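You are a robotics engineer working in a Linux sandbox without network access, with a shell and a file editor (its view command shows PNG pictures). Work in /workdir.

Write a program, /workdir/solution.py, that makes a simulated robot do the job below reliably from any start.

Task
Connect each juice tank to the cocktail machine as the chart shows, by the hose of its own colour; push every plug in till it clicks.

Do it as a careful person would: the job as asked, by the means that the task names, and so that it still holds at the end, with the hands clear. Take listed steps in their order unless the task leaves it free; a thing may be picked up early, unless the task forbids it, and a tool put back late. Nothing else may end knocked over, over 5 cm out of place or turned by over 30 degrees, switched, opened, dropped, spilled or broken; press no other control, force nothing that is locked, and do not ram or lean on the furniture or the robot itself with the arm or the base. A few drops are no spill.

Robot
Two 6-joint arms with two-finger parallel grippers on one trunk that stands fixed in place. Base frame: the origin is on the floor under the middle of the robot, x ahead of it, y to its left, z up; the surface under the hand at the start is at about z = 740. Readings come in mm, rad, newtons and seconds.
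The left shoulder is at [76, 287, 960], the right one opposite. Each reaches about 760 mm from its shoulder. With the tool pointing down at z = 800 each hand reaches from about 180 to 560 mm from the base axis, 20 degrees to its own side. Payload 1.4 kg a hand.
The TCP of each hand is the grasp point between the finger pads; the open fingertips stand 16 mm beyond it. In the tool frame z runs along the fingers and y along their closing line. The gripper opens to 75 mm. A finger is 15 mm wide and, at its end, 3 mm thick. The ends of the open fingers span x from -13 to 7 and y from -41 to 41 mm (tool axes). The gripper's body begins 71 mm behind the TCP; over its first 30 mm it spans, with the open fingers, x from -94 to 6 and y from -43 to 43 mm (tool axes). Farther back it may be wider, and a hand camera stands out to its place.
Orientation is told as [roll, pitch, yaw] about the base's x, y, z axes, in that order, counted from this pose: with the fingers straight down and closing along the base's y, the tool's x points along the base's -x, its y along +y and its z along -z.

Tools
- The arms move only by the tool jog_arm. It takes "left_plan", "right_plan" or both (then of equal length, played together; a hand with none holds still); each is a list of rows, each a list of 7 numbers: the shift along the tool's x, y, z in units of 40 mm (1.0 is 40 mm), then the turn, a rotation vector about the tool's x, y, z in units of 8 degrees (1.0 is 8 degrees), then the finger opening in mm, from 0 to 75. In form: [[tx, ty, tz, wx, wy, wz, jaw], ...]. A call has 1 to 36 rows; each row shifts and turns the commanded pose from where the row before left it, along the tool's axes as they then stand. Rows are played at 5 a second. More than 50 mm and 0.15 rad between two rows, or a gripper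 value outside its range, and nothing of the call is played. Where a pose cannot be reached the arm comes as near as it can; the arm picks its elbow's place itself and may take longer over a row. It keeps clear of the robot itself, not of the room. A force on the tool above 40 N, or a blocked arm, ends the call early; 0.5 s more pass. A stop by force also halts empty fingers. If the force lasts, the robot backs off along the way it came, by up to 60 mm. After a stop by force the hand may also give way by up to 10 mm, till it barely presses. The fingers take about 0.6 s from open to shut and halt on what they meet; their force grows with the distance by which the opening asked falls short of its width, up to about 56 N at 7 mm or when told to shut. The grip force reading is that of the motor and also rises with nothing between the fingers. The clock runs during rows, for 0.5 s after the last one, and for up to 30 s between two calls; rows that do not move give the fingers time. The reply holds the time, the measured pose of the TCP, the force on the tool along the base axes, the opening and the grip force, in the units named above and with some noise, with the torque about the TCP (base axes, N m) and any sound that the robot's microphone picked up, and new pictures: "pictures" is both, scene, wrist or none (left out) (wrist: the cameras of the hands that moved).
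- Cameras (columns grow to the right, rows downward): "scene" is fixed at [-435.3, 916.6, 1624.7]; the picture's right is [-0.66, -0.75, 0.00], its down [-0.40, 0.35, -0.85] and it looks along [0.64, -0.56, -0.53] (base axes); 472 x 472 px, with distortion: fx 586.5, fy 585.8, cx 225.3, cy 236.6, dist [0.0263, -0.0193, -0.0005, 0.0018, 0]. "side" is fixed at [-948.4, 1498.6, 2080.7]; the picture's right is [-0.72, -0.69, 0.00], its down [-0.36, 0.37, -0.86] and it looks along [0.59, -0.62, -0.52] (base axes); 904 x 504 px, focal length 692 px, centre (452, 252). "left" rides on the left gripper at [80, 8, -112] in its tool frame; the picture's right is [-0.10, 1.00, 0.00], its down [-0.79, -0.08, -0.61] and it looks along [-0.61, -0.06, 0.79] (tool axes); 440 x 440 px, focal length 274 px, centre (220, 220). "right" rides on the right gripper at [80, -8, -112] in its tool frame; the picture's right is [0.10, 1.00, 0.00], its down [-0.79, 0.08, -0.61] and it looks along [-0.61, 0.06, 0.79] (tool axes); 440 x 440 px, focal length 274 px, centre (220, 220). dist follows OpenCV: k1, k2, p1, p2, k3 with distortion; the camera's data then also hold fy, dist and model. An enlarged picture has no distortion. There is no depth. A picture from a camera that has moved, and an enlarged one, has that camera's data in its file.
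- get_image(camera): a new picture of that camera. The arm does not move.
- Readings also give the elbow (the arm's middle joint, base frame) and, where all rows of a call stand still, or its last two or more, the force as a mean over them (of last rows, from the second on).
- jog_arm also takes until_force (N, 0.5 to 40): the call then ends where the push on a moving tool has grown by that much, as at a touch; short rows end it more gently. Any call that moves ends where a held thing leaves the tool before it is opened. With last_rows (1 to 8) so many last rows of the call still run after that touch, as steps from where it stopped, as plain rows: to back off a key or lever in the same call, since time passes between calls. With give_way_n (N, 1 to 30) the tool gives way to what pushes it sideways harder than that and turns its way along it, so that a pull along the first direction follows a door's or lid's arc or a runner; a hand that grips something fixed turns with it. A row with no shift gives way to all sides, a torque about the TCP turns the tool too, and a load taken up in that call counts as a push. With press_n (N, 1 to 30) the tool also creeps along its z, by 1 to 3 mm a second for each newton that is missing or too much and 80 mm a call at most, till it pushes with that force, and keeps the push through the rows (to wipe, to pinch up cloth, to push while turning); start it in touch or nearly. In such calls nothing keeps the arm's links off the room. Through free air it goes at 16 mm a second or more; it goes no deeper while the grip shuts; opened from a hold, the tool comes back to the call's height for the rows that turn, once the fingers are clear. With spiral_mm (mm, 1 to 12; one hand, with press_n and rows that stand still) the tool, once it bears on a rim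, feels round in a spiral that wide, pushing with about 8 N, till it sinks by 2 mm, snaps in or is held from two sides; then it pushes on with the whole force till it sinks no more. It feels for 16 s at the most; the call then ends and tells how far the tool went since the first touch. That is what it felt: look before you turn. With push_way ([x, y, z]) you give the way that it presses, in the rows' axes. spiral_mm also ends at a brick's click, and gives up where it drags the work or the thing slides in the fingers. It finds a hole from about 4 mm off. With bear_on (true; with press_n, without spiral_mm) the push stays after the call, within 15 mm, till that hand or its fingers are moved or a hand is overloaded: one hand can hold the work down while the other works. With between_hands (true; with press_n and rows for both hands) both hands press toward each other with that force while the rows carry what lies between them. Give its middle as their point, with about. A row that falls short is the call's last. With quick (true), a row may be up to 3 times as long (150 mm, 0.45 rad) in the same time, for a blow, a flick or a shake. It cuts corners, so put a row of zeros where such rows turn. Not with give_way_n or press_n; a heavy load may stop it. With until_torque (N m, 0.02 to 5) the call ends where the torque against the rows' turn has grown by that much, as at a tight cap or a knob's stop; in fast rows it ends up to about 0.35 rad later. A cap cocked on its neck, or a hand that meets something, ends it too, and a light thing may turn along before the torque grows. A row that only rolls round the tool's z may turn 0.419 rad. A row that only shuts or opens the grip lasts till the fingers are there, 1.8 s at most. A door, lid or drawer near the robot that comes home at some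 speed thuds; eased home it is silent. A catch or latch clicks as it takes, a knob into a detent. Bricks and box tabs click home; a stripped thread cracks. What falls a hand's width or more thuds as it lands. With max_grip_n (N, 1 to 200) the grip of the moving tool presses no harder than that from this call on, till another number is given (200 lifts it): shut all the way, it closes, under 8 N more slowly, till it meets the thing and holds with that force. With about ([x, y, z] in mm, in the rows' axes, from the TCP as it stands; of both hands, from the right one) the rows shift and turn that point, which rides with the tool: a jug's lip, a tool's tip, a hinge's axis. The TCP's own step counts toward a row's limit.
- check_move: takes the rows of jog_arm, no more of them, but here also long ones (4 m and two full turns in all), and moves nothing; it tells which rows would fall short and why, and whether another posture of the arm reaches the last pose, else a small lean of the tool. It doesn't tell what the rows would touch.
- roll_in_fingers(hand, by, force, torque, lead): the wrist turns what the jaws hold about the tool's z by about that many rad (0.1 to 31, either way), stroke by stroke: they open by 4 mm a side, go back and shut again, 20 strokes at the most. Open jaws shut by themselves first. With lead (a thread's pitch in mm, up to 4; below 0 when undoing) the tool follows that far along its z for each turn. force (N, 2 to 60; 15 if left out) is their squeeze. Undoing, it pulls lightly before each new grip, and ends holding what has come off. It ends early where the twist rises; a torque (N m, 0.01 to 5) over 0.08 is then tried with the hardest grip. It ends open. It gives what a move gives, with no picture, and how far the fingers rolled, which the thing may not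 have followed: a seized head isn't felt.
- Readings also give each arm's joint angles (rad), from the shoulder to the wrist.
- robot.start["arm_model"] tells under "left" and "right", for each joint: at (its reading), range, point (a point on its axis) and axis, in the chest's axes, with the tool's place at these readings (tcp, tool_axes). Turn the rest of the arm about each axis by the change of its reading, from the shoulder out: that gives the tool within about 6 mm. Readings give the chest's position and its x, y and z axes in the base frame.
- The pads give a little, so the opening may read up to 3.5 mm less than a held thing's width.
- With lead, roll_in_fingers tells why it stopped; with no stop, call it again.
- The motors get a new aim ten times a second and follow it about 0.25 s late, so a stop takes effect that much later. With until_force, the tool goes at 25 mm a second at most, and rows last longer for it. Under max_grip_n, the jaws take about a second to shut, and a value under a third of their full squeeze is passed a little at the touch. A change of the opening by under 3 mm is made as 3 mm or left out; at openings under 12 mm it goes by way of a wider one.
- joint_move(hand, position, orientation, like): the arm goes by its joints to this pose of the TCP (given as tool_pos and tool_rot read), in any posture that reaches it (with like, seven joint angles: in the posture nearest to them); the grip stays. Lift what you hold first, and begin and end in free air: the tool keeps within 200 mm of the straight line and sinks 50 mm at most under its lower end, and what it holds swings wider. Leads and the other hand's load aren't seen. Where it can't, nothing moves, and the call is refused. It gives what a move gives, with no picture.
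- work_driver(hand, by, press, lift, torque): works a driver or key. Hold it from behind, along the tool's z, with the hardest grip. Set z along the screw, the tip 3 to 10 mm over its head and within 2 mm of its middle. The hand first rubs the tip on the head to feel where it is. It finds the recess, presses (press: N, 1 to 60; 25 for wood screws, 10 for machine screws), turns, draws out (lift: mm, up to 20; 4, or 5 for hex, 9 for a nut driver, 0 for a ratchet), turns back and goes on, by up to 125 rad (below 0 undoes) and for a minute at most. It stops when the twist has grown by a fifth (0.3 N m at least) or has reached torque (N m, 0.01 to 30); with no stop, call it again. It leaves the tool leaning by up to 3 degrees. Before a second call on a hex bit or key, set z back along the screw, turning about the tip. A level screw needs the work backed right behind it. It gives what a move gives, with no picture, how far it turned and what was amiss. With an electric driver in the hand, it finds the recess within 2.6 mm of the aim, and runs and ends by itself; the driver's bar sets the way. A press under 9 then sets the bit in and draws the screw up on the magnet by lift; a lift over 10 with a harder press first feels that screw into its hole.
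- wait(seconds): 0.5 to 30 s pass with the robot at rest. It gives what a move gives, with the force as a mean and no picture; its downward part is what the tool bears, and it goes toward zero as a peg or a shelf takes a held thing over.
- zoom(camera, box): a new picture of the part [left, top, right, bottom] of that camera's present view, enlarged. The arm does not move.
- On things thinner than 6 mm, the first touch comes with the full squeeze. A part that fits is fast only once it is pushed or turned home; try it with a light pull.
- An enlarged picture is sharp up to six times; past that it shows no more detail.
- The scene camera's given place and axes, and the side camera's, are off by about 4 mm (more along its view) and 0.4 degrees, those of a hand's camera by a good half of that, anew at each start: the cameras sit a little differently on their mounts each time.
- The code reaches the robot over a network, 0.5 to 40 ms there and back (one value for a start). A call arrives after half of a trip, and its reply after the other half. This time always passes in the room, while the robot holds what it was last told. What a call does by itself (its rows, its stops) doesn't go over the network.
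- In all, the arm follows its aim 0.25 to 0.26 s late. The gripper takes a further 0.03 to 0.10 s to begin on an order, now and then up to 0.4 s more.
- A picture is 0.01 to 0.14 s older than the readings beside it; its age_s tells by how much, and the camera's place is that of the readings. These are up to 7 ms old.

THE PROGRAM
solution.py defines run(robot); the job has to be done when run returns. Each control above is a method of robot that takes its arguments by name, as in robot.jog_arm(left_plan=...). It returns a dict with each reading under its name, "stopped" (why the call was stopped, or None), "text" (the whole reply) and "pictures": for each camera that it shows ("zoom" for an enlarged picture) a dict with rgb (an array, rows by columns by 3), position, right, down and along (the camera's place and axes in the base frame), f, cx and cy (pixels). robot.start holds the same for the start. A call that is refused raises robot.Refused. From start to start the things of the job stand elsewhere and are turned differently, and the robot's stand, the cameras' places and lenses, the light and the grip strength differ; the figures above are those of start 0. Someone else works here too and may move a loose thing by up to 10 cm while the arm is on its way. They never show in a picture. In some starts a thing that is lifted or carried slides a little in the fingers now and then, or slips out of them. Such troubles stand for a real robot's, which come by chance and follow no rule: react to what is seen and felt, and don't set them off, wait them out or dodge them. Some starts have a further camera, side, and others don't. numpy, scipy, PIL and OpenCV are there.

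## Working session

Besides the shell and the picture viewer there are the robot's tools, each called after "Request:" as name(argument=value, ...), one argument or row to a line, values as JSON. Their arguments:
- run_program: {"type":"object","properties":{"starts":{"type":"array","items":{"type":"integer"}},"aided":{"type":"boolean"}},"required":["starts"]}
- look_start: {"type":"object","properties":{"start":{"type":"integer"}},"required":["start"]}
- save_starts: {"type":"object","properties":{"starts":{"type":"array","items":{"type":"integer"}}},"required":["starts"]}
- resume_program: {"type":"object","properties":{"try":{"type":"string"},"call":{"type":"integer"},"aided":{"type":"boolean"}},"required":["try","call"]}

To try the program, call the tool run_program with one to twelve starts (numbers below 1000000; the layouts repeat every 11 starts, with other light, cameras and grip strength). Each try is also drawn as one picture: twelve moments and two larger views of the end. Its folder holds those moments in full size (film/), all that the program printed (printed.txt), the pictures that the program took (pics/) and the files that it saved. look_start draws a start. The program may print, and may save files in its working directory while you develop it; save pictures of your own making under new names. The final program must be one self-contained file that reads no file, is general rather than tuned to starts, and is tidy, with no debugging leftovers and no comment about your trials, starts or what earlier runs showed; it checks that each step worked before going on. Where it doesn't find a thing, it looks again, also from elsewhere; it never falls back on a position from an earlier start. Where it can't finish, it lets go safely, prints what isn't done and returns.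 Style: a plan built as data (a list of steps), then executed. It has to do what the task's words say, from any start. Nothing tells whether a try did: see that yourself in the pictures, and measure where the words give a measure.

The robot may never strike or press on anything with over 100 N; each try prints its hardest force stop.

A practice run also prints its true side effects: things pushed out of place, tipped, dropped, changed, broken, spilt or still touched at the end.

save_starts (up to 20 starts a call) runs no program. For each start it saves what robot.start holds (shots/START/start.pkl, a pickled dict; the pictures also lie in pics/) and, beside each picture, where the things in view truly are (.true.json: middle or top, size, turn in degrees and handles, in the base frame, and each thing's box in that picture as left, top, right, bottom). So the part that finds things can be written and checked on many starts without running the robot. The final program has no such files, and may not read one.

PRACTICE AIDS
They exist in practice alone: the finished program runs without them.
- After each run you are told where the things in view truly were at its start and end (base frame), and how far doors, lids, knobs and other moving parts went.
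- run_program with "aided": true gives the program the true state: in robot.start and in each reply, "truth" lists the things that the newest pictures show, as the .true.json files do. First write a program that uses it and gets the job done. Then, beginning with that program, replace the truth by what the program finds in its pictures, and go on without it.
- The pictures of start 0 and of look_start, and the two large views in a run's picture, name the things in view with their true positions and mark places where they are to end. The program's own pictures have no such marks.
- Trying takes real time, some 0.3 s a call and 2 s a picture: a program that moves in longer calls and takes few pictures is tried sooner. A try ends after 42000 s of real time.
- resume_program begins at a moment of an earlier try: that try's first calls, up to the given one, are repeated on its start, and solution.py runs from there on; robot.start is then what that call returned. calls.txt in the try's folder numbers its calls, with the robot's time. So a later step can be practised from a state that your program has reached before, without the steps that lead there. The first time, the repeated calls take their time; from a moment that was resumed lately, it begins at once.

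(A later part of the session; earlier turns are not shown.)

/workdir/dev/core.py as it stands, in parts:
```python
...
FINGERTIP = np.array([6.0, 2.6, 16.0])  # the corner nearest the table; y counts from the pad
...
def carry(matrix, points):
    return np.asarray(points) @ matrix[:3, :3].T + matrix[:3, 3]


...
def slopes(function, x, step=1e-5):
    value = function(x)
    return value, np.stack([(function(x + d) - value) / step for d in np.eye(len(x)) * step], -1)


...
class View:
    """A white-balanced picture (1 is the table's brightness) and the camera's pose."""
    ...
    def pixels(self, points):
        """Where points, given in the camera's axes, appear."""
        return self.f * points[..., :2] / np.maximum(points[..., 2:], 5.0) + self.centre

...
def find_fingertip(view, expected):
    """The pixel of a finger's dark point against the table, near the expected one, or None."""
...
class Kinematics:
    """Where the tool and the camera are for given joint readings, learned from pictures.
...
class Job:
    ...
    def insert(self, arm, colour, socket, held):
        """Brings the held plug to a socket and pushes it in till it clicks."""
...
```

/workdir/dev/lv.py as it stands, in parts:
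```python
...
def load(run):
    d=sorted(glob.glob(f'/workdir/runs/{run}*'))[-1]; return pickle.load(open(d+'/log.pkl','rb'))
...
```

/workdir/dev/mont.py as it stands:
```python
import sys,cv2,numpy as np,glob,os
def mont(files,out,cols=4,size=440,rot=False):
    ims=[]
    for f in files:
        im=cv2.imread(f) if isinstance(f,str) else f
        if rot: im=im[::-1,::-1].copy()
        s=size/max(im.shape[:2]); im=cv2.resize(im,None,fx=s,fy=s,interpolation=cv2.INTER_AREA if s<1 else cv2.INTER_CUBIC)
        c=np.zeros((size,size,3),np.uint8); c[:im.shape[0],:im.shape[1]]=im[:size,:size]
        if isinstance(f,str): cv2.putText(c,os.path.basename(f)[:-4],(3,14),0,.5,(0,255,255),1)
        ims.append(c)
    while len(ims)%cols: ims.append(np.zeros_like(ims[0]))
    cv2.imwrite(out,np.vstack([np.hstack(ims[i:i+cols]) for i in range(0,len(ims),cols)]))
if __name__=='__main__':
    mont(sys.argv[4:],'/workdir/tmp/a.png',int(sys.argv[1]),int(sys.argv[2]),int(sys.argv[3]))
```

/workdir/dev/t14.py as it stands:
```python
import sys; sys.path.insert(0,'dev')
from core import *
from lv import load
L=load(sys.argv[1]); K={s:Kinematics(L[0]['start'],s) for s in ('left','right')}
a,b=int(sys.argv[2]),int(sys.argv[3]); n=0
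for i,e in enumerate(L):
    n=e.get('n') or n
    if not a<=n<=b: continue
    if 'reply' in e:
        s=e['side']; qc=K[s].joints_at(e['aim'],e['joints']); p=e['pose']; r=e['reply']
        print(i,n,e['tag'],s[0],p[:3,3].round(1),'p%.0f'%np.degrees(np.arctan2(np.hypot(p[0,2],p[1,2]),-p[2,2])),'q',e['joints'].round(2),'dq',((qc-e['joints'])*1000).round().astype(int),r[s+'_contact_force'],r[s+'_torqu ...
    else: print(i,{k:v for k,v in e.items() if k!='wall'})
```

```bash
cd /workdir && python3 dev/t14.py 013 0 90 | grep -v "look\|zoom" | cut -c1-190
```

```text
0 {'tag': 'start', 'start': {'stopped': None, 'text': 't: 0.0\nleft_tool_pos: [260.9, 83.0, 988.5]\nleft_tool_rot: [-0.002, -0.009, -0.012]\nleft_contact_force: [0.6, 0.6, 0.2]\nleft_torque:
        [228, 215, 195],
        [231, 219, 199],
        ...,
        [104, 112, 101],
        [100, 107,  97],
        [100, 108,  97]],

       [[225, 214, 196],
        [228, 216, 196],
        [229, 215, 196],
        ...,
        [107, 114, 105],
        [104, 112, 102],
        [106, 113, 103]],

       [[227, 214, 195],
        [227, 214, 194],
        [231, 215, 197],
        ...,
        [110, 117, 106],
        [109, 118, 107],
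        [108, 117, 105]],

       ...,

       [[124, 111,  96],
        [121, 108,  92],
        [121, 110,  94],
        ...,
        [176, 137, 102],
        [176, 138, 102],
        [175, 137,  98]],

       [[126, 114,  98],
        [121, 109,  91],
        [121, 110,  93],
        ...,
        [173, 138, 100],
        [174, 137, 101],
        [172, 134,  97]],

       [[125, 113,  98],
        [123, 112,  94],
        [122, 111,  94],
        ...,
        [175, 139, 102],
        [175, 138, 102],
        [176, 137, 101]]], shape=(472, 472, 3), dtype=uint8)}, 'right': {'position': array([ 159.4, -140.5, 1144.2]), 'right': array([-0.1 ,  0.99,  0.01]), 'down': array([0.79, 0.08, 0.61])
        [ 93,  85,  79],
        [ 95,  87,  82],
        ...,
        [ 57,  53,  53],
        [ 59,  56,  57],
        [ 53,  53,  53]],

       [[ 91,  87,  82],
        [ 94,  87,  83],
        [ 96,  87,  84],
        ...,
        [ 55,  53,  53],
        [ 56,  55,  55],
        [ 56,  54,  55]],

       [[ 86,  84,  80],
        [ 92,  86,  82],
        [ 92,  85,  81],
        ...,
        [ 57,  56,  56],
        [ 59,  58,  58],
        [ 54,  52,  53]],

       ...,

       [[162, 151, 138],
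        [165, 154, 139],
        [164, 155, 139],
        ...,
        [223, 213, 203],
        [223, 213, 204],
        [221, 212, 203]],

       [[165, 154, 139],
        [164, 153, 138],
        [164, 154, 139],
        ...,
        [224, 214, 205],
        [224, 215, 205],
        [223, 214, 205]],

       [[164, 155, 139],
        [163, 154, 139],
        [163, 156, 138],
        ...,
        [224, 213, 203],
        [223, 214, 204],
        [224, 214, 203]]], shape=(440, 440, 3), dtype=uint8)}, 'left': {'position': array([ 179.2,   91.2, 1100.1]), 'right': array([0.11, 0.99, 0.  ]), 'down': array([ 0.78, -0.09,  0.62]),
        [ 46,  45,  46],
        [ 48,  48,  48],
        ...,
        [164, 156, 151],
        [164, 157, 152],
        [164, 157, 151]],

       [[ 48,  48,  50],
        [ 47,  46,  47],
        [ 49,  48,  49],
        ...,
        [164, 157, 150],
        [163, 156, 150],
        [163, 156, 150]],

       [[ 48,  47,  48],
        [ 48,  47,  48],
        [ 49,  49,  50],
        ...,
        [162, 155, 148],
        [161, 155, 148],
        [159, 152, 146]],

       ...,

       [[183, 174, 156],
        [183, 174, 157],
        [183, 174, 158],
        ...,
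        [232, 148,  82],
        [232, 148,  81],
        [230, 146,  77]],

       [[184, 174, 157],
        [184, 175, 158],
        [183, 174, 158],
        ...,
        [236, 138,  59],
        [237, 139,  59],
        [237, 138,  58]],

       [[182, 173, 156],
        [183, 174, 157],
        [183, 174, 157],
        ...,
        [241, 137,  54],
        [242, 139,  56],
        [240, 136,  53]]], shape=(440, 440, 3), dtype=uint8)}, 'side': {'position': array([-592.9, 1720.2, 2109.1]), 'right': array([-0.83, -0.55,  0.  ]), 'down': array([-0.29,  0.44, -0.85
        [ 26,  38,  34],
        [ 26,  39,  33],
        ...,
        [ 51,  67,  52],
        [ 50,  65,  51],
        [ 52,  66,  53]],

       [[ 26,  41,  35],
        [ 26,  39,  34],
        [ 26,  40,  33],
        ...,
        [ 50,  65,  51],
        [ 51,  66,  52],
        [ 52,  67,  53]],

       [[ 27,  42,  36],
        [ 27,  41,  35],
        [ 27,  41,  33],
        ...,
        [ 51,  66,  52],
        [ 51,  66,  52],
        [ 52,  68,  54]],

       ...,

       [[111, 134, 111],
        [111, 134, 110],
        [111, 134, 111],
        ...,
        [ 89,  72,  52],
        [ 89,  72,  52],
        [ 90,  72,  51]],

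       [[113, 137, 113],
        [113, 137, 113],
        [113, 137, 114],
        ...,
        [ 88,  69,  50],
        [ 89,  71,  51],
        [ 88,  72,  51]],

       [[116, 140, 115],
        [114, 139, 115],
        [112, 138, 113],
        ...,
        [ 89,  70,  50],
        [ 89,  70,  51],
        [ 90,  72,  52]]], shape=(504, 904, 3), dtype=uint8)}}, 'arm_model': {'left': {'at': [0.72885, 0.20473, 0.0, 1.56451, 1.36485, 1.57603, 0.71681], 'range': [[-2.58309, 3.01942], [-1.5
1 2 jog l [-152.9  341.5  238.1] p20 q [-0.17 -0.19  2.    0.99  1.52 -0.15] dq [ -3  -8   7 -18 -16 -12] [2.8, -0.8, 1.7] [0.01, 0.05, 0.06] 75.0  
2 3 jog r [-131.5 -150.2  210.4] p42 q [ 0.64 -0.22  2.25  0.5   1.99  0.51] dq [ -6 -12  20 -29   9 -16] [1.8, 2.7, 0.8] [0.04, 0.09, 0.0] 75.0  
4 6 jog r [-151.8 -122.   171.1] p0 q [0.47 0.2  1.84 1.04 1.55 0.63] dq [ -5  19 -22  12 -10  14] [-3.7, -0.9, -1.2] [0.03, -0.07, 0.02] 75.0  
6 9 jog r [-110.9 -301.3  150.9] p25 q [-0.17 -0.17  2.34  0.49  1.44 -0.17] dq [ -3 -11  21 -27 -11  -9] [2.9, 0.6, 1.1] [0.0, 0.07, -0.04] 75.0  
8 12 jog r [-121.8 -197.4  103.6] p46 q [ 0.17 -0.29  2.81 -0.22  1.35 -0.14] dq [  1  14  14 -30 -12   8] [-0.4, -0.4, 2.1] [-0.07, 0.04, 0.01] 75.0  
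10 15 jog r [-141.5 -331.   140.8] p1 q [-0.22  0.12  2.09  0.88  1.57 -0.08] dq [ -9  14 -17  12   8   9] [-4.0, 0.7, -1.3] [0.04, -0.03, 0.04] 75.0  
12 18 jog r [-161.7 -228.5  179.7] p1 q [0.14 0.02 2.04 1.03 1.56 0.29] dq [  4 -19 -15  11   7  13] [-0.3, 0.0, -2.0] [0.02, -0.05, 0.02] 75.0  
14 21 jog r [-145.5 -149.3  210.1] p42 q [ 0.66 -0.42  2.35  0.55  2.02  0.66] dq [  6 -18  23 -25  14  11] [1.8, 0.0, 1.0] [-0.04, 0.07, 0.04] 75.0  
16 24 jog r [-167.  -121.4  169.6] p1 q [0.5  0.16 1.92 1.   1.56 0.66] dq [ -7  14 -23  14 -13 -15] [-3.3, -0.5, -1.5] [0.01, -0.03, -0.05] 75.0  
18 27 jog r [-125.5 -302.4  150.7] p25 q [-0.18 -0.24  2.4   0.5   1.45 -0.17] dq [ -1 -16  24 -28 -15  -6] [3.4, 1.1, 1.2] [-0.01, 0.04, 0.01] 75.0  
20 30 jog r [-136.4 -199.5  103.7] p46 q [ 0.18 -0.4   2.86 -0.17  1.36 -0.13] dq [  7  18  15 -37 -13  16] [-0.3, -0.7, 1.8] [-0.09, 0.06, -0.01] 75.0  
22 33 jog r [-158.8 -331.9  141.4] p1 q [-0.23  0.06  2.15  0.87  1.57 -0.09] dq [ -7  21 -23   9   4  12] [-3.0, 0.4, -0.5] [0.0, -0.09, 0.06] 75.0  
24 36 jog r [-177.4 -228.5  181.5] p1 q [ 0.16 -0.04  2.09  1.04  1.56  0.29] dq [  6 -15 -12   4  -7  16] [0.4, -0.9, -2.5] [-0.01, -0.06, 0.06] 75.0  
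26 39 jog r [-149.2 -341.6  241.1] p20 q [-0.33 -0.3   2.05  0.97  1.48 -0.17] dq [ -5 -10 -17 -15 -16 -13] [1.3, -0.4, -1.3] [-0.01, 0.1, -0.05] 75.0  
27 40 jog l [-131.7  148.9  215.2] p43 q [ 0.64 -0.25  2.26  0.48  1.98  0.5 ] dq [  6  14  10 -14  20  12] [0.1, 0.6, 1.8] [0.03, 0.04, -0.08] 75.0  
29 43 jog l [-151.4  121.2  171.2] p0 q [0.58 0.42 1.59 1.13 1.56 0.57] dq [ -8  17 -20  12 -15   2] [-3.6, 1.0, -0.6] [0.04, -0.07, 0.01] 75.0  
31 46 jog l [-111.6  302.2  146.8] p24 q [ 0.08  0.02  2.19  0.51  1.5  -0.1 ] dq [ -2 -20  14 -18 -11  -9] [3.2, -1.8, 0.6] [0.01, 0.05, 0.08] 75.0  
33 49 jog l [-119.3  199.6  106. ] p46 q [ 0.34 -0.05  2.64 -0.24  1.41 -0.13] dq [ 11  12  13 -20 -11 -11] [0.8, 0.1, 1.5] [0.01, 0.08, 0.1] 75.0  
35 52 jog l [-143.   332.3  140.8] p0 q [ 0.    0.28  1.9   0.97  1.58 -0.02] dq [ -3  20 -25  14  13  15] [-2.9, -1.1, -0.3] [-0.06, -0.05, -0.09] 75.0  
37 55 jog l [-162.1  230.3  178.9] p1 q [0.32 0.21 1.83 1.12 1.58 0.29] dq [ 10 -17 -20  13  17  16] [-0.1, 0.8, -1.6] [-0.04, 0.0, -0.07] 75.0  
39 58 jog l [-112.7  187.5  160.7] p1 q [0.4  0.42 1.61 1.1  1.58 0.36] dq [  6  15 -16  -9 -12  13] [-2.5, 2.8, 0.1] [0.08, 0.01, -0.05] 75.0  
41 62 jog l [-81.5 157.9  58.4] p46 q [ 0.53  0.3   2.5  -0.45  1.73  0.21] dq [ 7 11  4 -6 12 -3] [0.2, 0.8, 2.0] [0.0, 0.03, -0.01] 27.0  
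43 65 jog l [-83.  158.6  37.4] p46 q [ 0.54  0.39  2.52 -0.55  1.74  0.21] dq [ 12  19   2 -14  21  11] [-0.1, 1.0, 2.1] [0.07, 0.1, -0.04] 27.0  
44 {'tag': 'miss', 'miss': array([-4.08,  1.91, -1.12])}
45 66 jog l [-82.6 157.4  34.6] p45 q [ 0.54  0.41  2.51 -0.54  1.74  0.2 ] dq [  8  12  -4 -11  19  15] [-0.5, 1.2, 1.2] [0.02, 0.1, -0.06] 27.0  
46 {'tag': 'miss', 'miss': array([-3.75,  0.76, -3.93])}
47 67 jog l [-84.3 160.6  35.7] p44 q [ 0.53  0.39  2.51 -0.51  1.74  0.2 ] dq [ 12  19 -15 -21  20  14] [-1.5, 2.4, 2.6] [0.01, 0.07, -0.08] 27.0  
48 {'tag': 'miss', 'miss': array([-5.56,  4.05, -3.02])}
49 68 jog l [-81.3 157.4  37.7] p45 q [ 0.54  0.4   2.49 -0.5   1.74  0.2 ] dq [ 11  20 -18 -15  22  14] [-1.2, 1.3, 2.5] [0.02, 0.07, -0.06] 27.0  
50 {'tag': 'miss', 'miss': array([-2.53,  0.81, -0.94])}
51 69 jog l [-79.2 157.4  38.6] p45 q [ 0.53  0.4   2.48 -0.5   1.74  0.2 ] dq [ 12  20 -20  -9  21  14] [-0.9, 1.7, 1.2] [0.03, 0.08, -0.07] 27.0  
52 {'tag': 'miss', 'miss': array([-0.41,  0.77, -0.02])}
53 70 jog l [-77.9 156.   16.4] p45 q [ 0.54  0.5   2.48 -0.6   1.74  0.2 ] dq [ 11  17 -15 -10  20  13] [-0.7, 1.7, 2.4] [0.02, 0.13, -0.07] 27.0  
54 71 jog l [-77.5 155.9  16.7] p45 q [ 0.54  0.5   2.48 -0.6   1.74  0.2 ] dq [ 11  17 -15  -8  20  12] [-1.7, 0.8, 1.6] [0.02, 0.03, -0.02] 16.0  
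55 72 jog l [-79.1 157.9  78.6] p44 q [ 0.53  0.24  2.44 -0.3   1.74  0.2 ] dq [  1 -24 -21  20  -1   0] [0.2, -0.2, -2.3] [-0.04, -0.08, 0.0] 16.0  
56 73 jog l [-62.3 152.2  74.6] p44 q [ 0.58  0.33  2.32 -0.2   1.92  0.43] dq [ 10  16 -28  23  20  13] [-2.0, 2.2, 0.1] [-0.05, -0.04, -0.11] 16.0  
59 77 jog l [-60.3 182.3  46.6] p43 q [ 0.49  0.39  2.39 -0.35  1.86  0.36] dq [ -3  15   5 -12  -2  -9] [-0.1, 0.4, 1.3] [0.03, 0.05, 0.07] 16.0  
61 80 jog l [-43.  188.9  47.8] p43 q [ 0.45  0.42  2.34 -0.33  1.83  0.32] dq [-11  17 -25  20 -12 -13] [-3.4, 1.0, 0.1] [0.0, -0.06, 0.05] 16.0  
62 {'tag': 'miss', 'miss': array([-2.35, -0.33, -0.6 ])}
63 81 jog l [-40.  190.6  48.9] p43 q [ 0.44  0.42  2.32 -0.32  1.82  0.32] dq [ -4  18 -21  13  -4 -10] [-3.9, -0.3, 1.6] [0.02, -0.07, 0.03] 16.0  
64 {'tag': 'miss', 'miss': array([0.59, 1.24, 0.33])}
65 82 jog l [-40.5 189.7  48.9] p43 q [ 0.44  0.42  2.32 -0.32  1.83  0.32] dq [ -8  19 -21  11 -12 -11] [-3.5, 0.9, 0.8] [0.0, -0.07, 0.06] 16.0  
66 {'tag': 'miss', 'miss': array([0.05, 0.54, 0.39])}
67 83 jog l [-38.2 189.7  48.3] p42 q [ 0.44  0.43  2.3  -0.28  1.82  0.32] dq [-12  28 -29  -8 -10 -14] [-9.1, 1.7, 6.5] [-0.03, -0.21, 0.1] 16.0  
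68 84 jog l [-35.4 191.   49.8] p41 q [ 0.43  0.44  2.27 -0.24  1.82  0.31] dq [ -28   31  -74 -195   29  -13] [-22.9, 3.5, 10.2] [-0.06, -0.3, 0.14] 16.0  
69 85 jog l [-37.9 190.2  49.6] p41 q [ 0.43  0.43  2.27 -0.23  1.81  0.31] dq [-2  5 -4 -6  6  2] [-4.1, 0.0, 4.5] [-0.02, -0.22, 0.0] 16.0  
70 86 relax l [-38.1 189.9  49.7] p41 q [ 0.44  0.43  2.27 -0.23  1.81  0.31] dq [-2  0  0 -1 -2 -1] [-3.4, -0.3, 4.0] [-0.02, -0.26, 0.02] 16.0  
71 87 jog l [-59.9 190.5  44.7] p42 q [ 0.46  0.39  2.39 -0.34  1.85  0.34] dq [  8 -21   8 -19  15   8] [3.0, -1.3, -1.5] [0.02, 0.05, -0.08] 16.0  
72 88 jog l [-61.7 151.1  72.2] p43 q [ 0.58  0.34  2.29 -0.17  1.92  0.43] dq [  6 -22 -19  13  13   9] [0.1, 0.0, -2.5] [-0.03, -0.09, -0.08] 16.0  
```

```bash
cd /workdir && cat dev/t13.py; cat > dev/t15.py <<'E'
import sys; sys.path.insert(0,'dev')
from core import *
from lv import load
from mont import mont
L=load(sys.argv[1]); K={s:Kinematics(L[0]['start'],s) for s in ('left','right')}
ims=[]
for i,e in enumerate(L):
    if e['tag']=='look' and e['jaw']>70 and e['pose'][2,2]<-0.95:
        k=K[e['side']]; v=View(e['picture']); op=e['reply'][e['side']+'_opening']
        tips = (FINGERTIP + [0, op / 2, 0]) * [[1, 1, 1], [1, -1, 1]]
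        tips = carry(np.linalg.inv(k.given_mount), tips)
        ex=v.pixels(tips)
        seen = [find_fingertip(v, p) for p in ex]
        out=None
        if all(s is not None for s in seen):
            gaps, jacobian = slopes(lambda shift: (v.pixels(tips - shift) - seen).ravel(), np.zeros(3))
            error = -np.linalg.lstsq(jacobian, gaps, rcond=None)[0]; out=(error,gaps+jacobian@error)
        print(i,e['side'],op,ex.round(1).tolist(),[None if s is None else s.round(1).tolist() for s in seen],out)
        if len(ims)<16:
          for p in ex:
            x,y=p.round().astype(int); ims.append(cv2.resize(e['picture']['rgb'][y-30:y+30,x-30:x+30,::-1],(240,240),interpolation=cv2.INTER_CUBIC))
mont(ims,'/workdir/tmp/a.png',4,240)
E
python3 dev/t15.py 013
```

```text
import sys,pickle; sys.path.insert(0,'dev')
from core import *
FINGERTIP=np.array([4.0,1.8,16])
def find_fingertip(view, expected):
    """The pixel of a finger's dark point against the table near this pixel, or None."""
    steps = np.arange(-24, 24.1, 0.5)
    grid = expected + np.stack(np.meshgrid(steps, steps), -1)
    patch = sample(view.grey + view.chroma, grid)
    table, finger = np.median(patch[:16]), np.percentile(patch[-16:], 20)
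    labels = cv2.connectedComponents((patch < (table + finger) / 2).astype(np.uint8))[1]
    dark = labels == np.bincount(labels[-16:].ravel(), labels[-16:].ravel() > 0).argmax()
    top = dark.any(1).argmax()
    if finger > 0.6 * table or not 2 < top < 74 or not 18 < dark[top + 20].sum() < 36:
        return None
    return grid[top, 0] + [np.nonzero(dark[top:top + 3])[1].mean() / 2, -0.25]
R=[]
for s in range(20):
  st=pickle.load(open(f'shots/{s}/start.pkl','rb'))
  for side in ('left','right'):
    k=Kinematics(st,side); p=st['pictures'][side]; v=View(p)
    pts=carry(np.linalg.inv(k.mount),[(FINGERTIP+[0,37.5,0])*[1,sg,1] for sg in (1,-1)])
    px=v.pixels(pts); t=[find_fingertip(v,e) for e in px]
    if any(x is None for x in t): print(s,side,[None if x is None else (x-e).round(1) for x,e in zip(t,px)]); continue
    g,J=slopes(lambda d:(v.pixels(pts+d)-t).ravel(),np.zeros(3)); d=-np.linalg.lstsq(J,g,rcond=None)[0]
    R.append(k.mount[:3,:3]@d); print(s,side,(np.array(t)-px).ravel(),'shift',R[-1],'res',np.abs(g+J@d).max().round(2))
print(np.mean(R,0),np.std(R,0))
5 right 75.0 [[291.2, 186.7], [141.7, 173.9]] [[291.6, 192.5], [138.2, 162.6]] (array([0.76, 0.79, 5.22]), array([ 0.72, -8.36, -0.7 ,  8.09]))
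11 right 75.0 [[291.2, 186.7], [141.7, 173.9]] [None, [146.8, 179.6]] None
13 right 75.0 [[291.2, 186.7], [141.7, 173.9]] [[291.7, 192.5], None] None
17 right 75.0 [[291.2, 186.7], [141.7, 173.9]] [[291.5, 192.5], None] None
23 right 75.0 [[291.2, 186.7], [141.7, 173.9]] [None, None] None
25 right 75.0 [[291.2, 186.7], [141.7, 173.9]] [[291.6, 192.5], [148.1, 160.1]] (array([-1.75,  2.8 , -4.05]), array([  0.86, -10.02,  -0.83,   9.7 ]))
30 left 75.0 [[295.2, 176.0], [146.9, 188.8]] [[295.2, 177.8], [152.5, 190.6]] (array([-1.56, -0.2 , -5.48]), array([ 0.02,  0.26, -0.02, -0.27]))
36 left 75.0 [[295.2, 176.0], [146.9, 188.8]] [None, None] None
38 left 75.0 [[295.2, 176.0], [146.9, 188.8]] [[295.1, 177.8], [152.6, 190.1]] (array([-1.58, -0.01, -5.85]), array([ 0.  ,  0.03, -0.  , -0.03]))
40 left 75.0 [[295.2, 176.0], [146.9, 188.8]] [[295.3, 177.8], [152.6, 190.6]] (array([-1.61, -0.19, -5.53]), array([ 0.02,  0.26, -0.02, -0.27]))
91 left 75.0 [[295.2, 176.0], [146.9, 188.8]] [[295.3, 177.8], [152.6, 190.6]] (array([-1.64, -0.19, -5.52]), array([ 0.02,  0.26, -0.02, -0.27]))
126 right 75.0 [[291.2, 186.7], [141.7, 173.9]] [[291.5, 192.5], [146.8, 179.6]] (array([-1.37, -2.41, -4.58]), array([ 0.03, -0.3 , -0.03,  0.29]))
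128 right 75.0 [[291.2, 186.7], [141.7, 173.9]] [None, [147.0, 179.6]] None
130 right 75.0 [[291.2, 186.7], [141.7, 173.9]] [[291.5, 192.5], None] None
138 right 75.0 [[291.2, 186.7], [141.7, 173.9]] [[291.5, 192.5], None] None
158 right 75.0 [[291.2, 186.7], [141.7, 173.9]] [[291.6, 192.5], None] None
166 right 75.0 [[291.2, 186.7], [141.7, 173.9]] [[291.6, 192.5], None] None
175 left 74.5 [[294.7, 176.1], [147.4, 188.8]] [[294.8, 177.8], [153.5, 189.5]] (array([-1.74,  0.16, -6.14]), array([-0.02, -0.21,  0.02,  0.22]))
208 left 75.0 [[295.2, 176.0], [146.9, 188.8]] [[295.3, 177.8], [152.8, 189.6]] (array([-1.68,  0.11, -5.81]), array([-0.02, -0.22,  0.02,  0.23]))
210 left 75.0 [[295.2, 176.0], [146.9, 188.8]] [None, [152.6, 190.6]] None
212 left 75.0 [[295.2, 176.0], [146.9, 188.8]] [[295.3, 177.8], None] None
215 left 75.0 [[295.2, 176.0], [146.9, 188.8]] [[295.1, 177.8], [152.3, 190.6]] (array([-1.49, -0.2 , -5.48]), array([ 0.02,  0.26, -0.02, -0.27]))
217 left 75.0 [[295.2, 176.0], [146.9, 188.8]] [[294.2, 178.3], [152.6, 190.6]] (array([-1.34, -0.17, -6.68]), array([ 0.01,  0.07, -0.01, -0.07]))
219 left 75.0 [[295.2, 176.0], [146.9, 188.8]] [[295.3, 177.8], None] None
221 left 75.0 [[295.2, 176.0], [146.9, 188.8]] [None, [152.8, 190.1]] None
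223 left 75.0 [[295.2, 176.0], [146.9, 188.8]] [[295.3, 177.8], [152.6, 190.6]] (array([-1.63, -0.19, -5.55]), array([ 0.02,  0.26, -0.02, -0.27]))
225 left 75.0 [[295.2, 176.0], [146.9, 188.8]] [[295.2, 177.8], [152.4, 190.1]] (array([-1.54, -0.06, -5.54]), array([ 0.  ,  0.01, -0.  , -0.01]))
229 right 75.0 [[291.2, 186.7], [141.7, 173.9]] [None, [146.8, 179.6]] None
231 right 75.0 [[291.2, 186.7], [141.7, 173.9]] [[292.1, 192.5], [146.9, 179.6]] (array([-1.58, -2.49, -4.02]), array([ 0.02, -0.28, -0.02,  0.27]))
233 right 75.0 [[291.2, 186.7], [141.7, 173.9]] [[291.5, 192.5], None] None
241 right 75.0 [[291.2, 186.7], [141.7, 173.9]] [[291.7, 192.5], None] None
249 right 74.8 [[291.0, 186.7], [141.9, 173.9]] [[291.4, 192.5], None] None
257 right 74.8 [[291.0, 186.7], [141.9, 173.9]] [[291.4, 192.5], None] None
259 right 74.8 [[291.0, 186.7], [141.9, 173.9]] [[314.9, 188.0], [147.2, 179.6]] (array([-8.06, -4.51, 18.23]), array([-0.26,  3.04,  0.25, -2.94]))
268 left 75.0 [[295.2, 176.0], [146.9, 188.8]] [[295.3, 177.8], None] None
315 left 75.0 [[295.2, 176.0], [146.9, 188.8]] [[295.3, 177.8], None] None
317 left 75.0 [[295.2, 176.0], [146.9, 188.8]] [[294.2, 177.8], [152.6, 190.6]] (array([-1.35, -0.05, -6.58]), array([ 0.03,  0.31, -0.03, -0.32]))
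319 left 75.0 [[295.2, 176.0], [146.9, 188.8]] [[295.3, 177.8], None] None
321 left 75.0 [[295.2, 176.0], [146.9, 188.8]] [[295.1, 177.8], [152.3, 190.6]] (array([-1.49, -0.2 , -5.46]), array([ 0.02,  0.26, -0.02, -0.27]))
323 left 75.0 [[295.2, 176.0], [146.9, 188.8]] [[295.1, 177.3], [153.0, 190.1]] (array([-1.68,  0.17, -6.22]), array([ 0.02,  0.29, -0.03, -0.29]))
325 left 75.0 [[295.2, 176.0], [146.9, 188.8]] [[295.3, 177.8], [152.4, 190.6]] (array([-1.56, -0.22, -5.3 ]), array([ 0.02,  0.25, -0.02, -0.26]))
343 left 74.8 [[295.0, 176.0], [147.1, 188.8]] [[292.2, 174.8], [152.1, 190.0]] (array([-0.65,  1.03, -7.5 ]), array([ 0.13,  1.55, -0.14, -1.6 ]))
345 left 74.8 [[295.0, 176.0], [147.1, 188.8]] [None, [152.8, 190.5]] None
347 left 74.8 [[295.0, 176.0], [147.1, 188.8]] [[295.1, 177.8], [123.2, 187.0]] (array([ 6.62, -3.27, 23.87]), array([-0.24, -2.74,  0.24,  2.83]))
349 left 74.8 [[295.0, 176.0], [147.1, 188.8]] [[294.9, 177.8], [134.0, 188.5]] (array([ 3.67, -2.17, 12.92]), array([-0.13, -1.52,  0.14,  1.57]))
351 left 74.8 [[295.0, 176.0], [147.1, 188.8]] [[295.2, 177.8], [153.0, 190.5]] (array([-1.71, -0.17, -5.7 ]), array([ 0.02,  0.27, -0.02, -0.28]))
353 left 74.8 [[295.0, 176.0], [147.1, 188.8]] [[295.3, 177.8], [152.7, 190.5]] (array([-1.64, -0.21, -5.35]), array([ 0.02,  0.26, -0.02, -0.26]))
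371 left 75.0 [[295.2, 176.0], [146.9, 188.8]] [[293.8, 177.3], [151.8, 190.1]] (array([-0.99,  0.17, -6.2 ]), array([ 0.02,  0.28, -0.03, -0.29]))
373 left 75.0 [[295.2, 176.0], [146.9, 188.8]] [None, [152.6, 190.6]] None
375 left 75.0 [[295.2, 176.0], [146.9, 188.8]] [[295.3, 177.8], [123.3, 186.1]] (array([ 6.57, -2.95, 23.49]), array([-0.28, -3.22,  0.29,  3.33]))
377 left 75.0 [[295.2, 176.0], [146.9, 188.8]] [[295.1, 177.8], [152.3, 190.6]] (array([-1.48, -0.19, -5.52]), array([ 0.02,  0.26, -0.02, -0.27]))
379 left 75.0 [[295.2, 176.0], [146.9, 188.8]] [[295.3, 177.8], [152.8, 190.6]] (array([-1.68, -0.15, -5.79]), array([ 0.02,  0.27, -0.02, -0.28]))
381 left 75.0 [[295.2, 176.0], [146.9, 188.8]] [[295.3, 177.8], [152.4, 190.6]] (array([-1.56, -0.22, -5.3 ]), array([ 0.02,  0.25, -0.02, -0.26]))
400 right 75.0 [[291.2, 186.7], [141.7, 173.9]] [[291.6, 192.5], [146.9, 179.6]] (array([-1.43, -2.41, -4.57]), array([ 0.03, -0.3 , -0.03,  0.29]))
403 right 75.0 [[291.2, 186.7], [141.7, 173.9]] [[291.6, 193.0], [146.8, 179.6]] (array([-1.38, -2.57, -4.38]), array([ 0.05, -0.55, -0.05,  0.53]))
406 right 75.0 [[291.2, 186.7], [141.7, 173.9]] [None, [146.9, 179.6]] None
409 right 75.0 [[291.2, 186.7], [141.7, 173.9]] [[291.2, 192.5], [146.9, 179.6]] (array([-1.3 , -2.37, -4.84]), array([ 0.03, -0.31, -0.03,  0.3 ]))
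```

View /workdir/tmp/a.png

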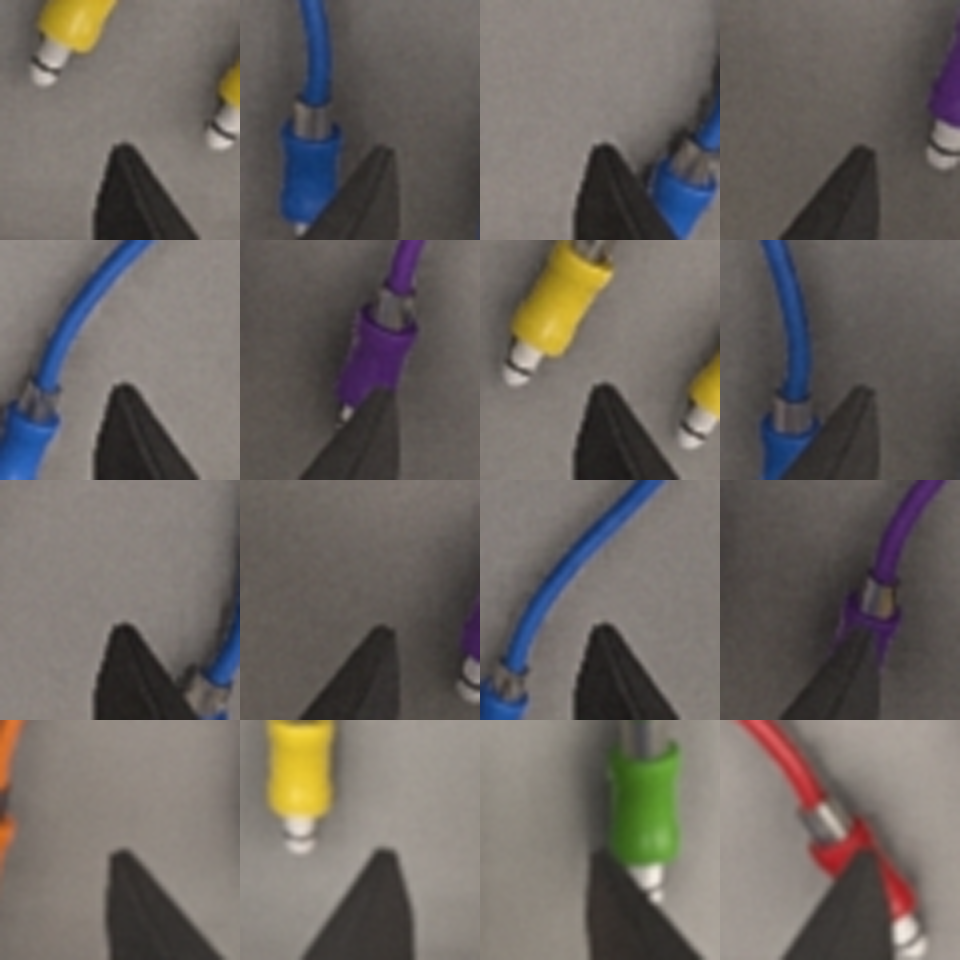

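```bash
cd /workdir && cat dev/t11.py; ls tmp | head -50; python3 - <<'E'
import json,glob
f=sorted(glob.glob('shots/0/pics/*.true.json'))
print(f)
d=json.load(open(f[0])); print(json.dumps(d)[:2500])
E
```

```text
import sys,pickle,json,glob; sys.path.insert(0,'dev')
from core import *
from mont import mont
ims=[]
for s in range(11):
    st=pickle.load(open(f'shots/{s}/start.pkl','rb'))
    ys,xs=np.meshgrid(np.arange(560,-560,-1.75),np.arange(520,150,-1.75))
    P=np.stack([xs,ys,np.full_like(xs,746)],-1)
    out=np.zeros(P.shape,np.uint8)
    for cam in ('left','right'):
        p=st['pictures'][cam]; R=np.array([p['right'],p['down'],p['along']]); c=(P-p['position'])@R.T
        uv=(p['f']*c[...,:2]/c[...,2:]+[p['cx'],p['cy']]).astype(np.float32)
        im=cv2.remap(p['rgb'],uv,None,cv2.INTER_LINEAR)
        m=(ys>0) if cam=='left' else (ys<=0)
        out[m]=im[m]
    T={}
    for f in glob.glob(f'shots/{s}/pics/*.true.json'):
        d=json.load(open(f))
        for t in (d if isinstance(d,list) else d.get('things',[])):
            if 'plug' in t['name']: T[tuple(t['centre'])]=t
    for m,t in T.items():
        a=np.radians(t.get('turn',t.get('yaw',0))+90); d=np.array([np.cos(a),np.sin(a)])*20
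        px=lambda q:(int((560-q[1])/1.75),int((520-q[0])/1.75))
        cv2.line(out,px(np.array(m[:2])-d),px(np.array(m[:2])+d),(255,255,255),1)
    cv2.putText(out,str(s),(5,20),0,.7,(255,255,0),2)
    ims.append(out[...,::-1])
ims.append(ims[0]*0)
cv2.imwrite('tmp/a.png',np.vstack([np.hstack(ims[i:i+2]) for i in range(0,12,2)]))
a.png
all_left.png
all_right.png
all_scene.png
b.png
ba2_004_start2.pkl
ba2_004_start9.pkl
ba_004_start2.pkl
ba_004_start9.pkl
e.py
o2
o9
s9a.pkl
s9b.pkl
['shots/0/pics/000_left.true.json', 'shots/0/pics/000_right.true.json', 'shots/0/pics/000_scene.true.json', 'shots/0/pics/000_side.true.json']
{"time_s": 0.0, "things": [{"name": "green hose", "centre": [289.0, 388.0, 744.0], "corners": [[368.0, 339.0, 748.0], [381.0, 398.0, 748.0], [230.0, 424.0, 743.0], [226.0, 366.0, 743.0]], "top_z": 748.0, "box": [397, 22, 440, 141]}, {"name": "green hose plug", "centre": [406.0, 392.0, 748.0], "size": [17.0, 17.0, 52.0], "yaw": -103.0, "tilt": 90, "foot_top_z": [740.0, 757.0], "box": [419, 140, 440, 175]}, {"name": "green hose plug", "centre": [393.0, 334.0, 748.0], "size": [17.0, 17.0, 52.0], "yaw": -103.0, "tilt": 90, "foot_top_z": [740.0, 757.0], "box": [381, 137, 403, 172]}, {"name": "red hose", "centre": [295.0, 146.0, 746.0], "corners": [[245.0, 100.0, 749.0], [387.0, 143.0, 748.0], [370.0, 201.0, 748.0], [232.0, 162.0, 747.0]], "top_z": 750.0, "box": [215, 50, 302, 170]}, {"name": "red hose plug", "centre": [394.0, 209.0, 748.0], "size": [17.0, 17.0, 52.0], "yaw": -72.0, "tilt": 90, "foot_top_z": [740.0, 757.0], "box": [296, 152, 312, 182]}, {"name": "red hose plug", "centre": [412.0, 150.0, 748.0], "size": [17.0, 17.0, 52.0], "yaw": -74.0, "tilt": 90, "foot_top_z": [740.0, 757.0], "box": [259, 167, 275, 196]}, {"name": "orange hose", "centre": [296.0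, 66.0, 746.0], "corners": [[366.0, 5.0, 748.0], [386.0, 55.0, 750.0], [251.0, 120.0, 745.0], [231.0, 58.0, 743.0]], "top_z": 750.0, "box": [163, 61, 244, 177]}, {"name": "orange hose plug", "centre": [410.0, 44.0, 749.0], "size": [17.0, 17.0, 52.0], "yaw": -115.0, "tilt": 88, "foot_top_z": [738.0, 760.0], "box": [198, 175, 211, 203]}, {"name": "orange hose plug", "centre": [389.0, -6.0, 748.0], "size": [17.0, 17.0, 52.0], "yaw": -114.0, "tilt": 90, "foot_top_z": [740.0, 757.0], "box": [166, 167, 179, 197]}, {"name": "yellow hose", "centre": [275.0, -219.0, 751.0], "corners": [[258.0, -284.0, 756.0], [368.0, -197.0, 753.0], [323.0, -134.0, 748.0], [209.0, -208.0, 748.0]], "top_z": 757.0, "box": [0, 90, 80, 189]}, {"name": "yellow hose plug", "centre": [389.0, -182.0, 750.0], "size": [17.0, 17.0, 52.0], "yaw": -55.0, "tilt": 83, "foot_top_z": [737.0, 762.0], "box": [55, 186, 89, 206]}, {"name": "yellow hose plug", "centre": [343.0, -117.0, 748.0], "size": [17.0, 17.0, 52.0], "yaw": -49.0, "tilt": 90, "foot_top_z": [739.0, 758.0], "box": [78, 155, 112, 178]}, {"name": "blue hose", "centre": [262.0, -259.0, 744.0], "corners": [[228.0, -315.0, 743.0], [353.0, -280.0, 748.0], [346.0, -224.0, 748.0], [202.0, -230.0, 743.0]], "top_z": 748.0, "box": [0, 99, 36, 186]}, {"name": "blue hose plug", "centre": [378.0,
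```

```bash
cd /workdir && python3 dev/t11.py
```

```text
(no output)
```

View /workdir/tmp/a.png

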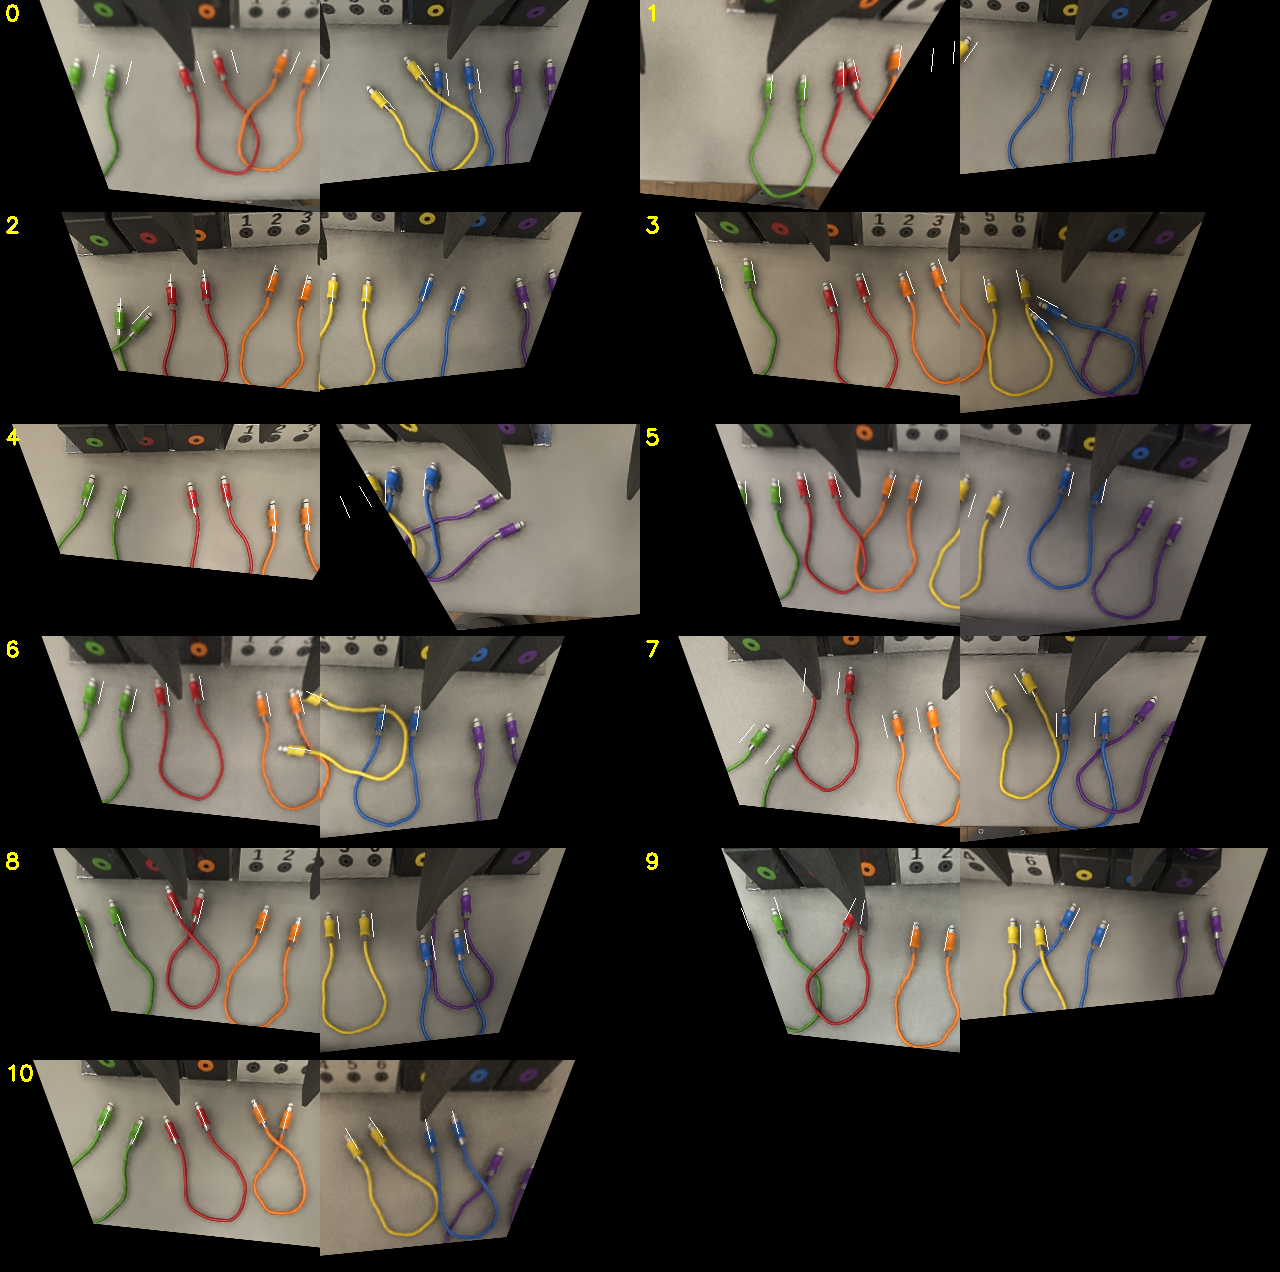

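```bash
cd /workdir && python3 - <<'E'
import json,glob
for s in range(11):
    T={}
    for f in glob.glob(f'shots/{s}/pics/*.true.json'):
        for t in json.load(open(f))['things']:
            if 'hose' not in t['name']: T.setdefault(t['name'],t)
    if s==0:
        for n,t in T.items(): print(t)
    print(s,[(n,t.get('centre'),t.get('yaw')) for n,t in T.items() if 'chart' in n or 'machine' in n or 'card' in n])
E
python3 dev/mont.py 4 320 0 shots/{0,1,2,3,4,5,6,7,8,9,10,11}/pics/000_scene.png; cat dev/ex.py
```

```text
0 []
1 []
2 []
3 []
4 []
5 []
6 []
7 []
8 []
9 []
10 []
def show(tag,a,extra=''):
    p=a.pose; r=a.reply
    txt=[l for l in r['text'].split('\n') if not l.startswith(('left_','right_','chest','t:','left joints','right joints'))]
    print(tag,'t',r['t'],p[:3,3].round(1),'pitch %.1f'%np.degrees(np.arctan2(np.hypot(p[0,2],p[1,2]),-p[2,2])),'F',a.reading('contact_force'),'open',a.reading('opening'),a.reading('gripper_force'),r['stopped'],txt,extra)
def calib(a):
    s=a.sign
    for pos,yaw,pitch in [((-130,150,210),0,42),((-110,300,150),-10,25),((-120,200,90),-30,45),((-130,270,200),0,5)]:
        a.move(hand_pose((pos[0],s*pos[1],pos[2]),s*yaw,pitch)); v=a.look()
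    return v
def grip_pose(plug,z=19,pitch=PITCH):
    p=carry(plug,(-8,0,0)); p[2]=z
    return hand_pose(p,yaw_of(plug),pitch)
def held(a,v,col,guess):
    c=a.zoom(v,carry(a.pose@guess,(0,0,0)),3)
    pose,q=fit_plug(c,col,a.pose@guess,(3,2,3,5,3),(24,12,6,3))
    h=np.linalg.inv(a.pose)@pose
    print('  held',between(guess,h)*[1,1,1,57,57,57],round(q,2),'tip',carry(pose,(28,0,0)),'dir',pose[:3,0]*57)
    return h
def level(h):
    x=h[:3,0]; y=unit(np.array([0,1.,0])-x*x[1]); return frame(h[:3,3],np.c_[x,y,np.cross(x,y)])
def save(a,name,**kw):
    k=a.kinematics
    pickle.dump(dict(k=dict(k.__dict__),aim=a.aim,lag=a.lag,jaw=a.jaw,side=a.side,**kw),open(f'/workdir/tmp/{name}.pkl','wb')); print('saved at call',a.robot._n)
def restore(robot,name):
    d=pickle.load(open(f'/workdir/tmp/{name}.pkl','rb')); a=Arm.__new__(Arm); a.robot=robot; a.side=d['side']; a.sign=1 if a.side=='left' else -1
    a.kinematics=Kinematics.__new__(Kinematics); a.kinematics.__dict__.update(d['k']); a.aim=d['aim']; a.lag=d['lag']; a.jaw=d['jaw']; a.take(robot.start)
    return a,d
```

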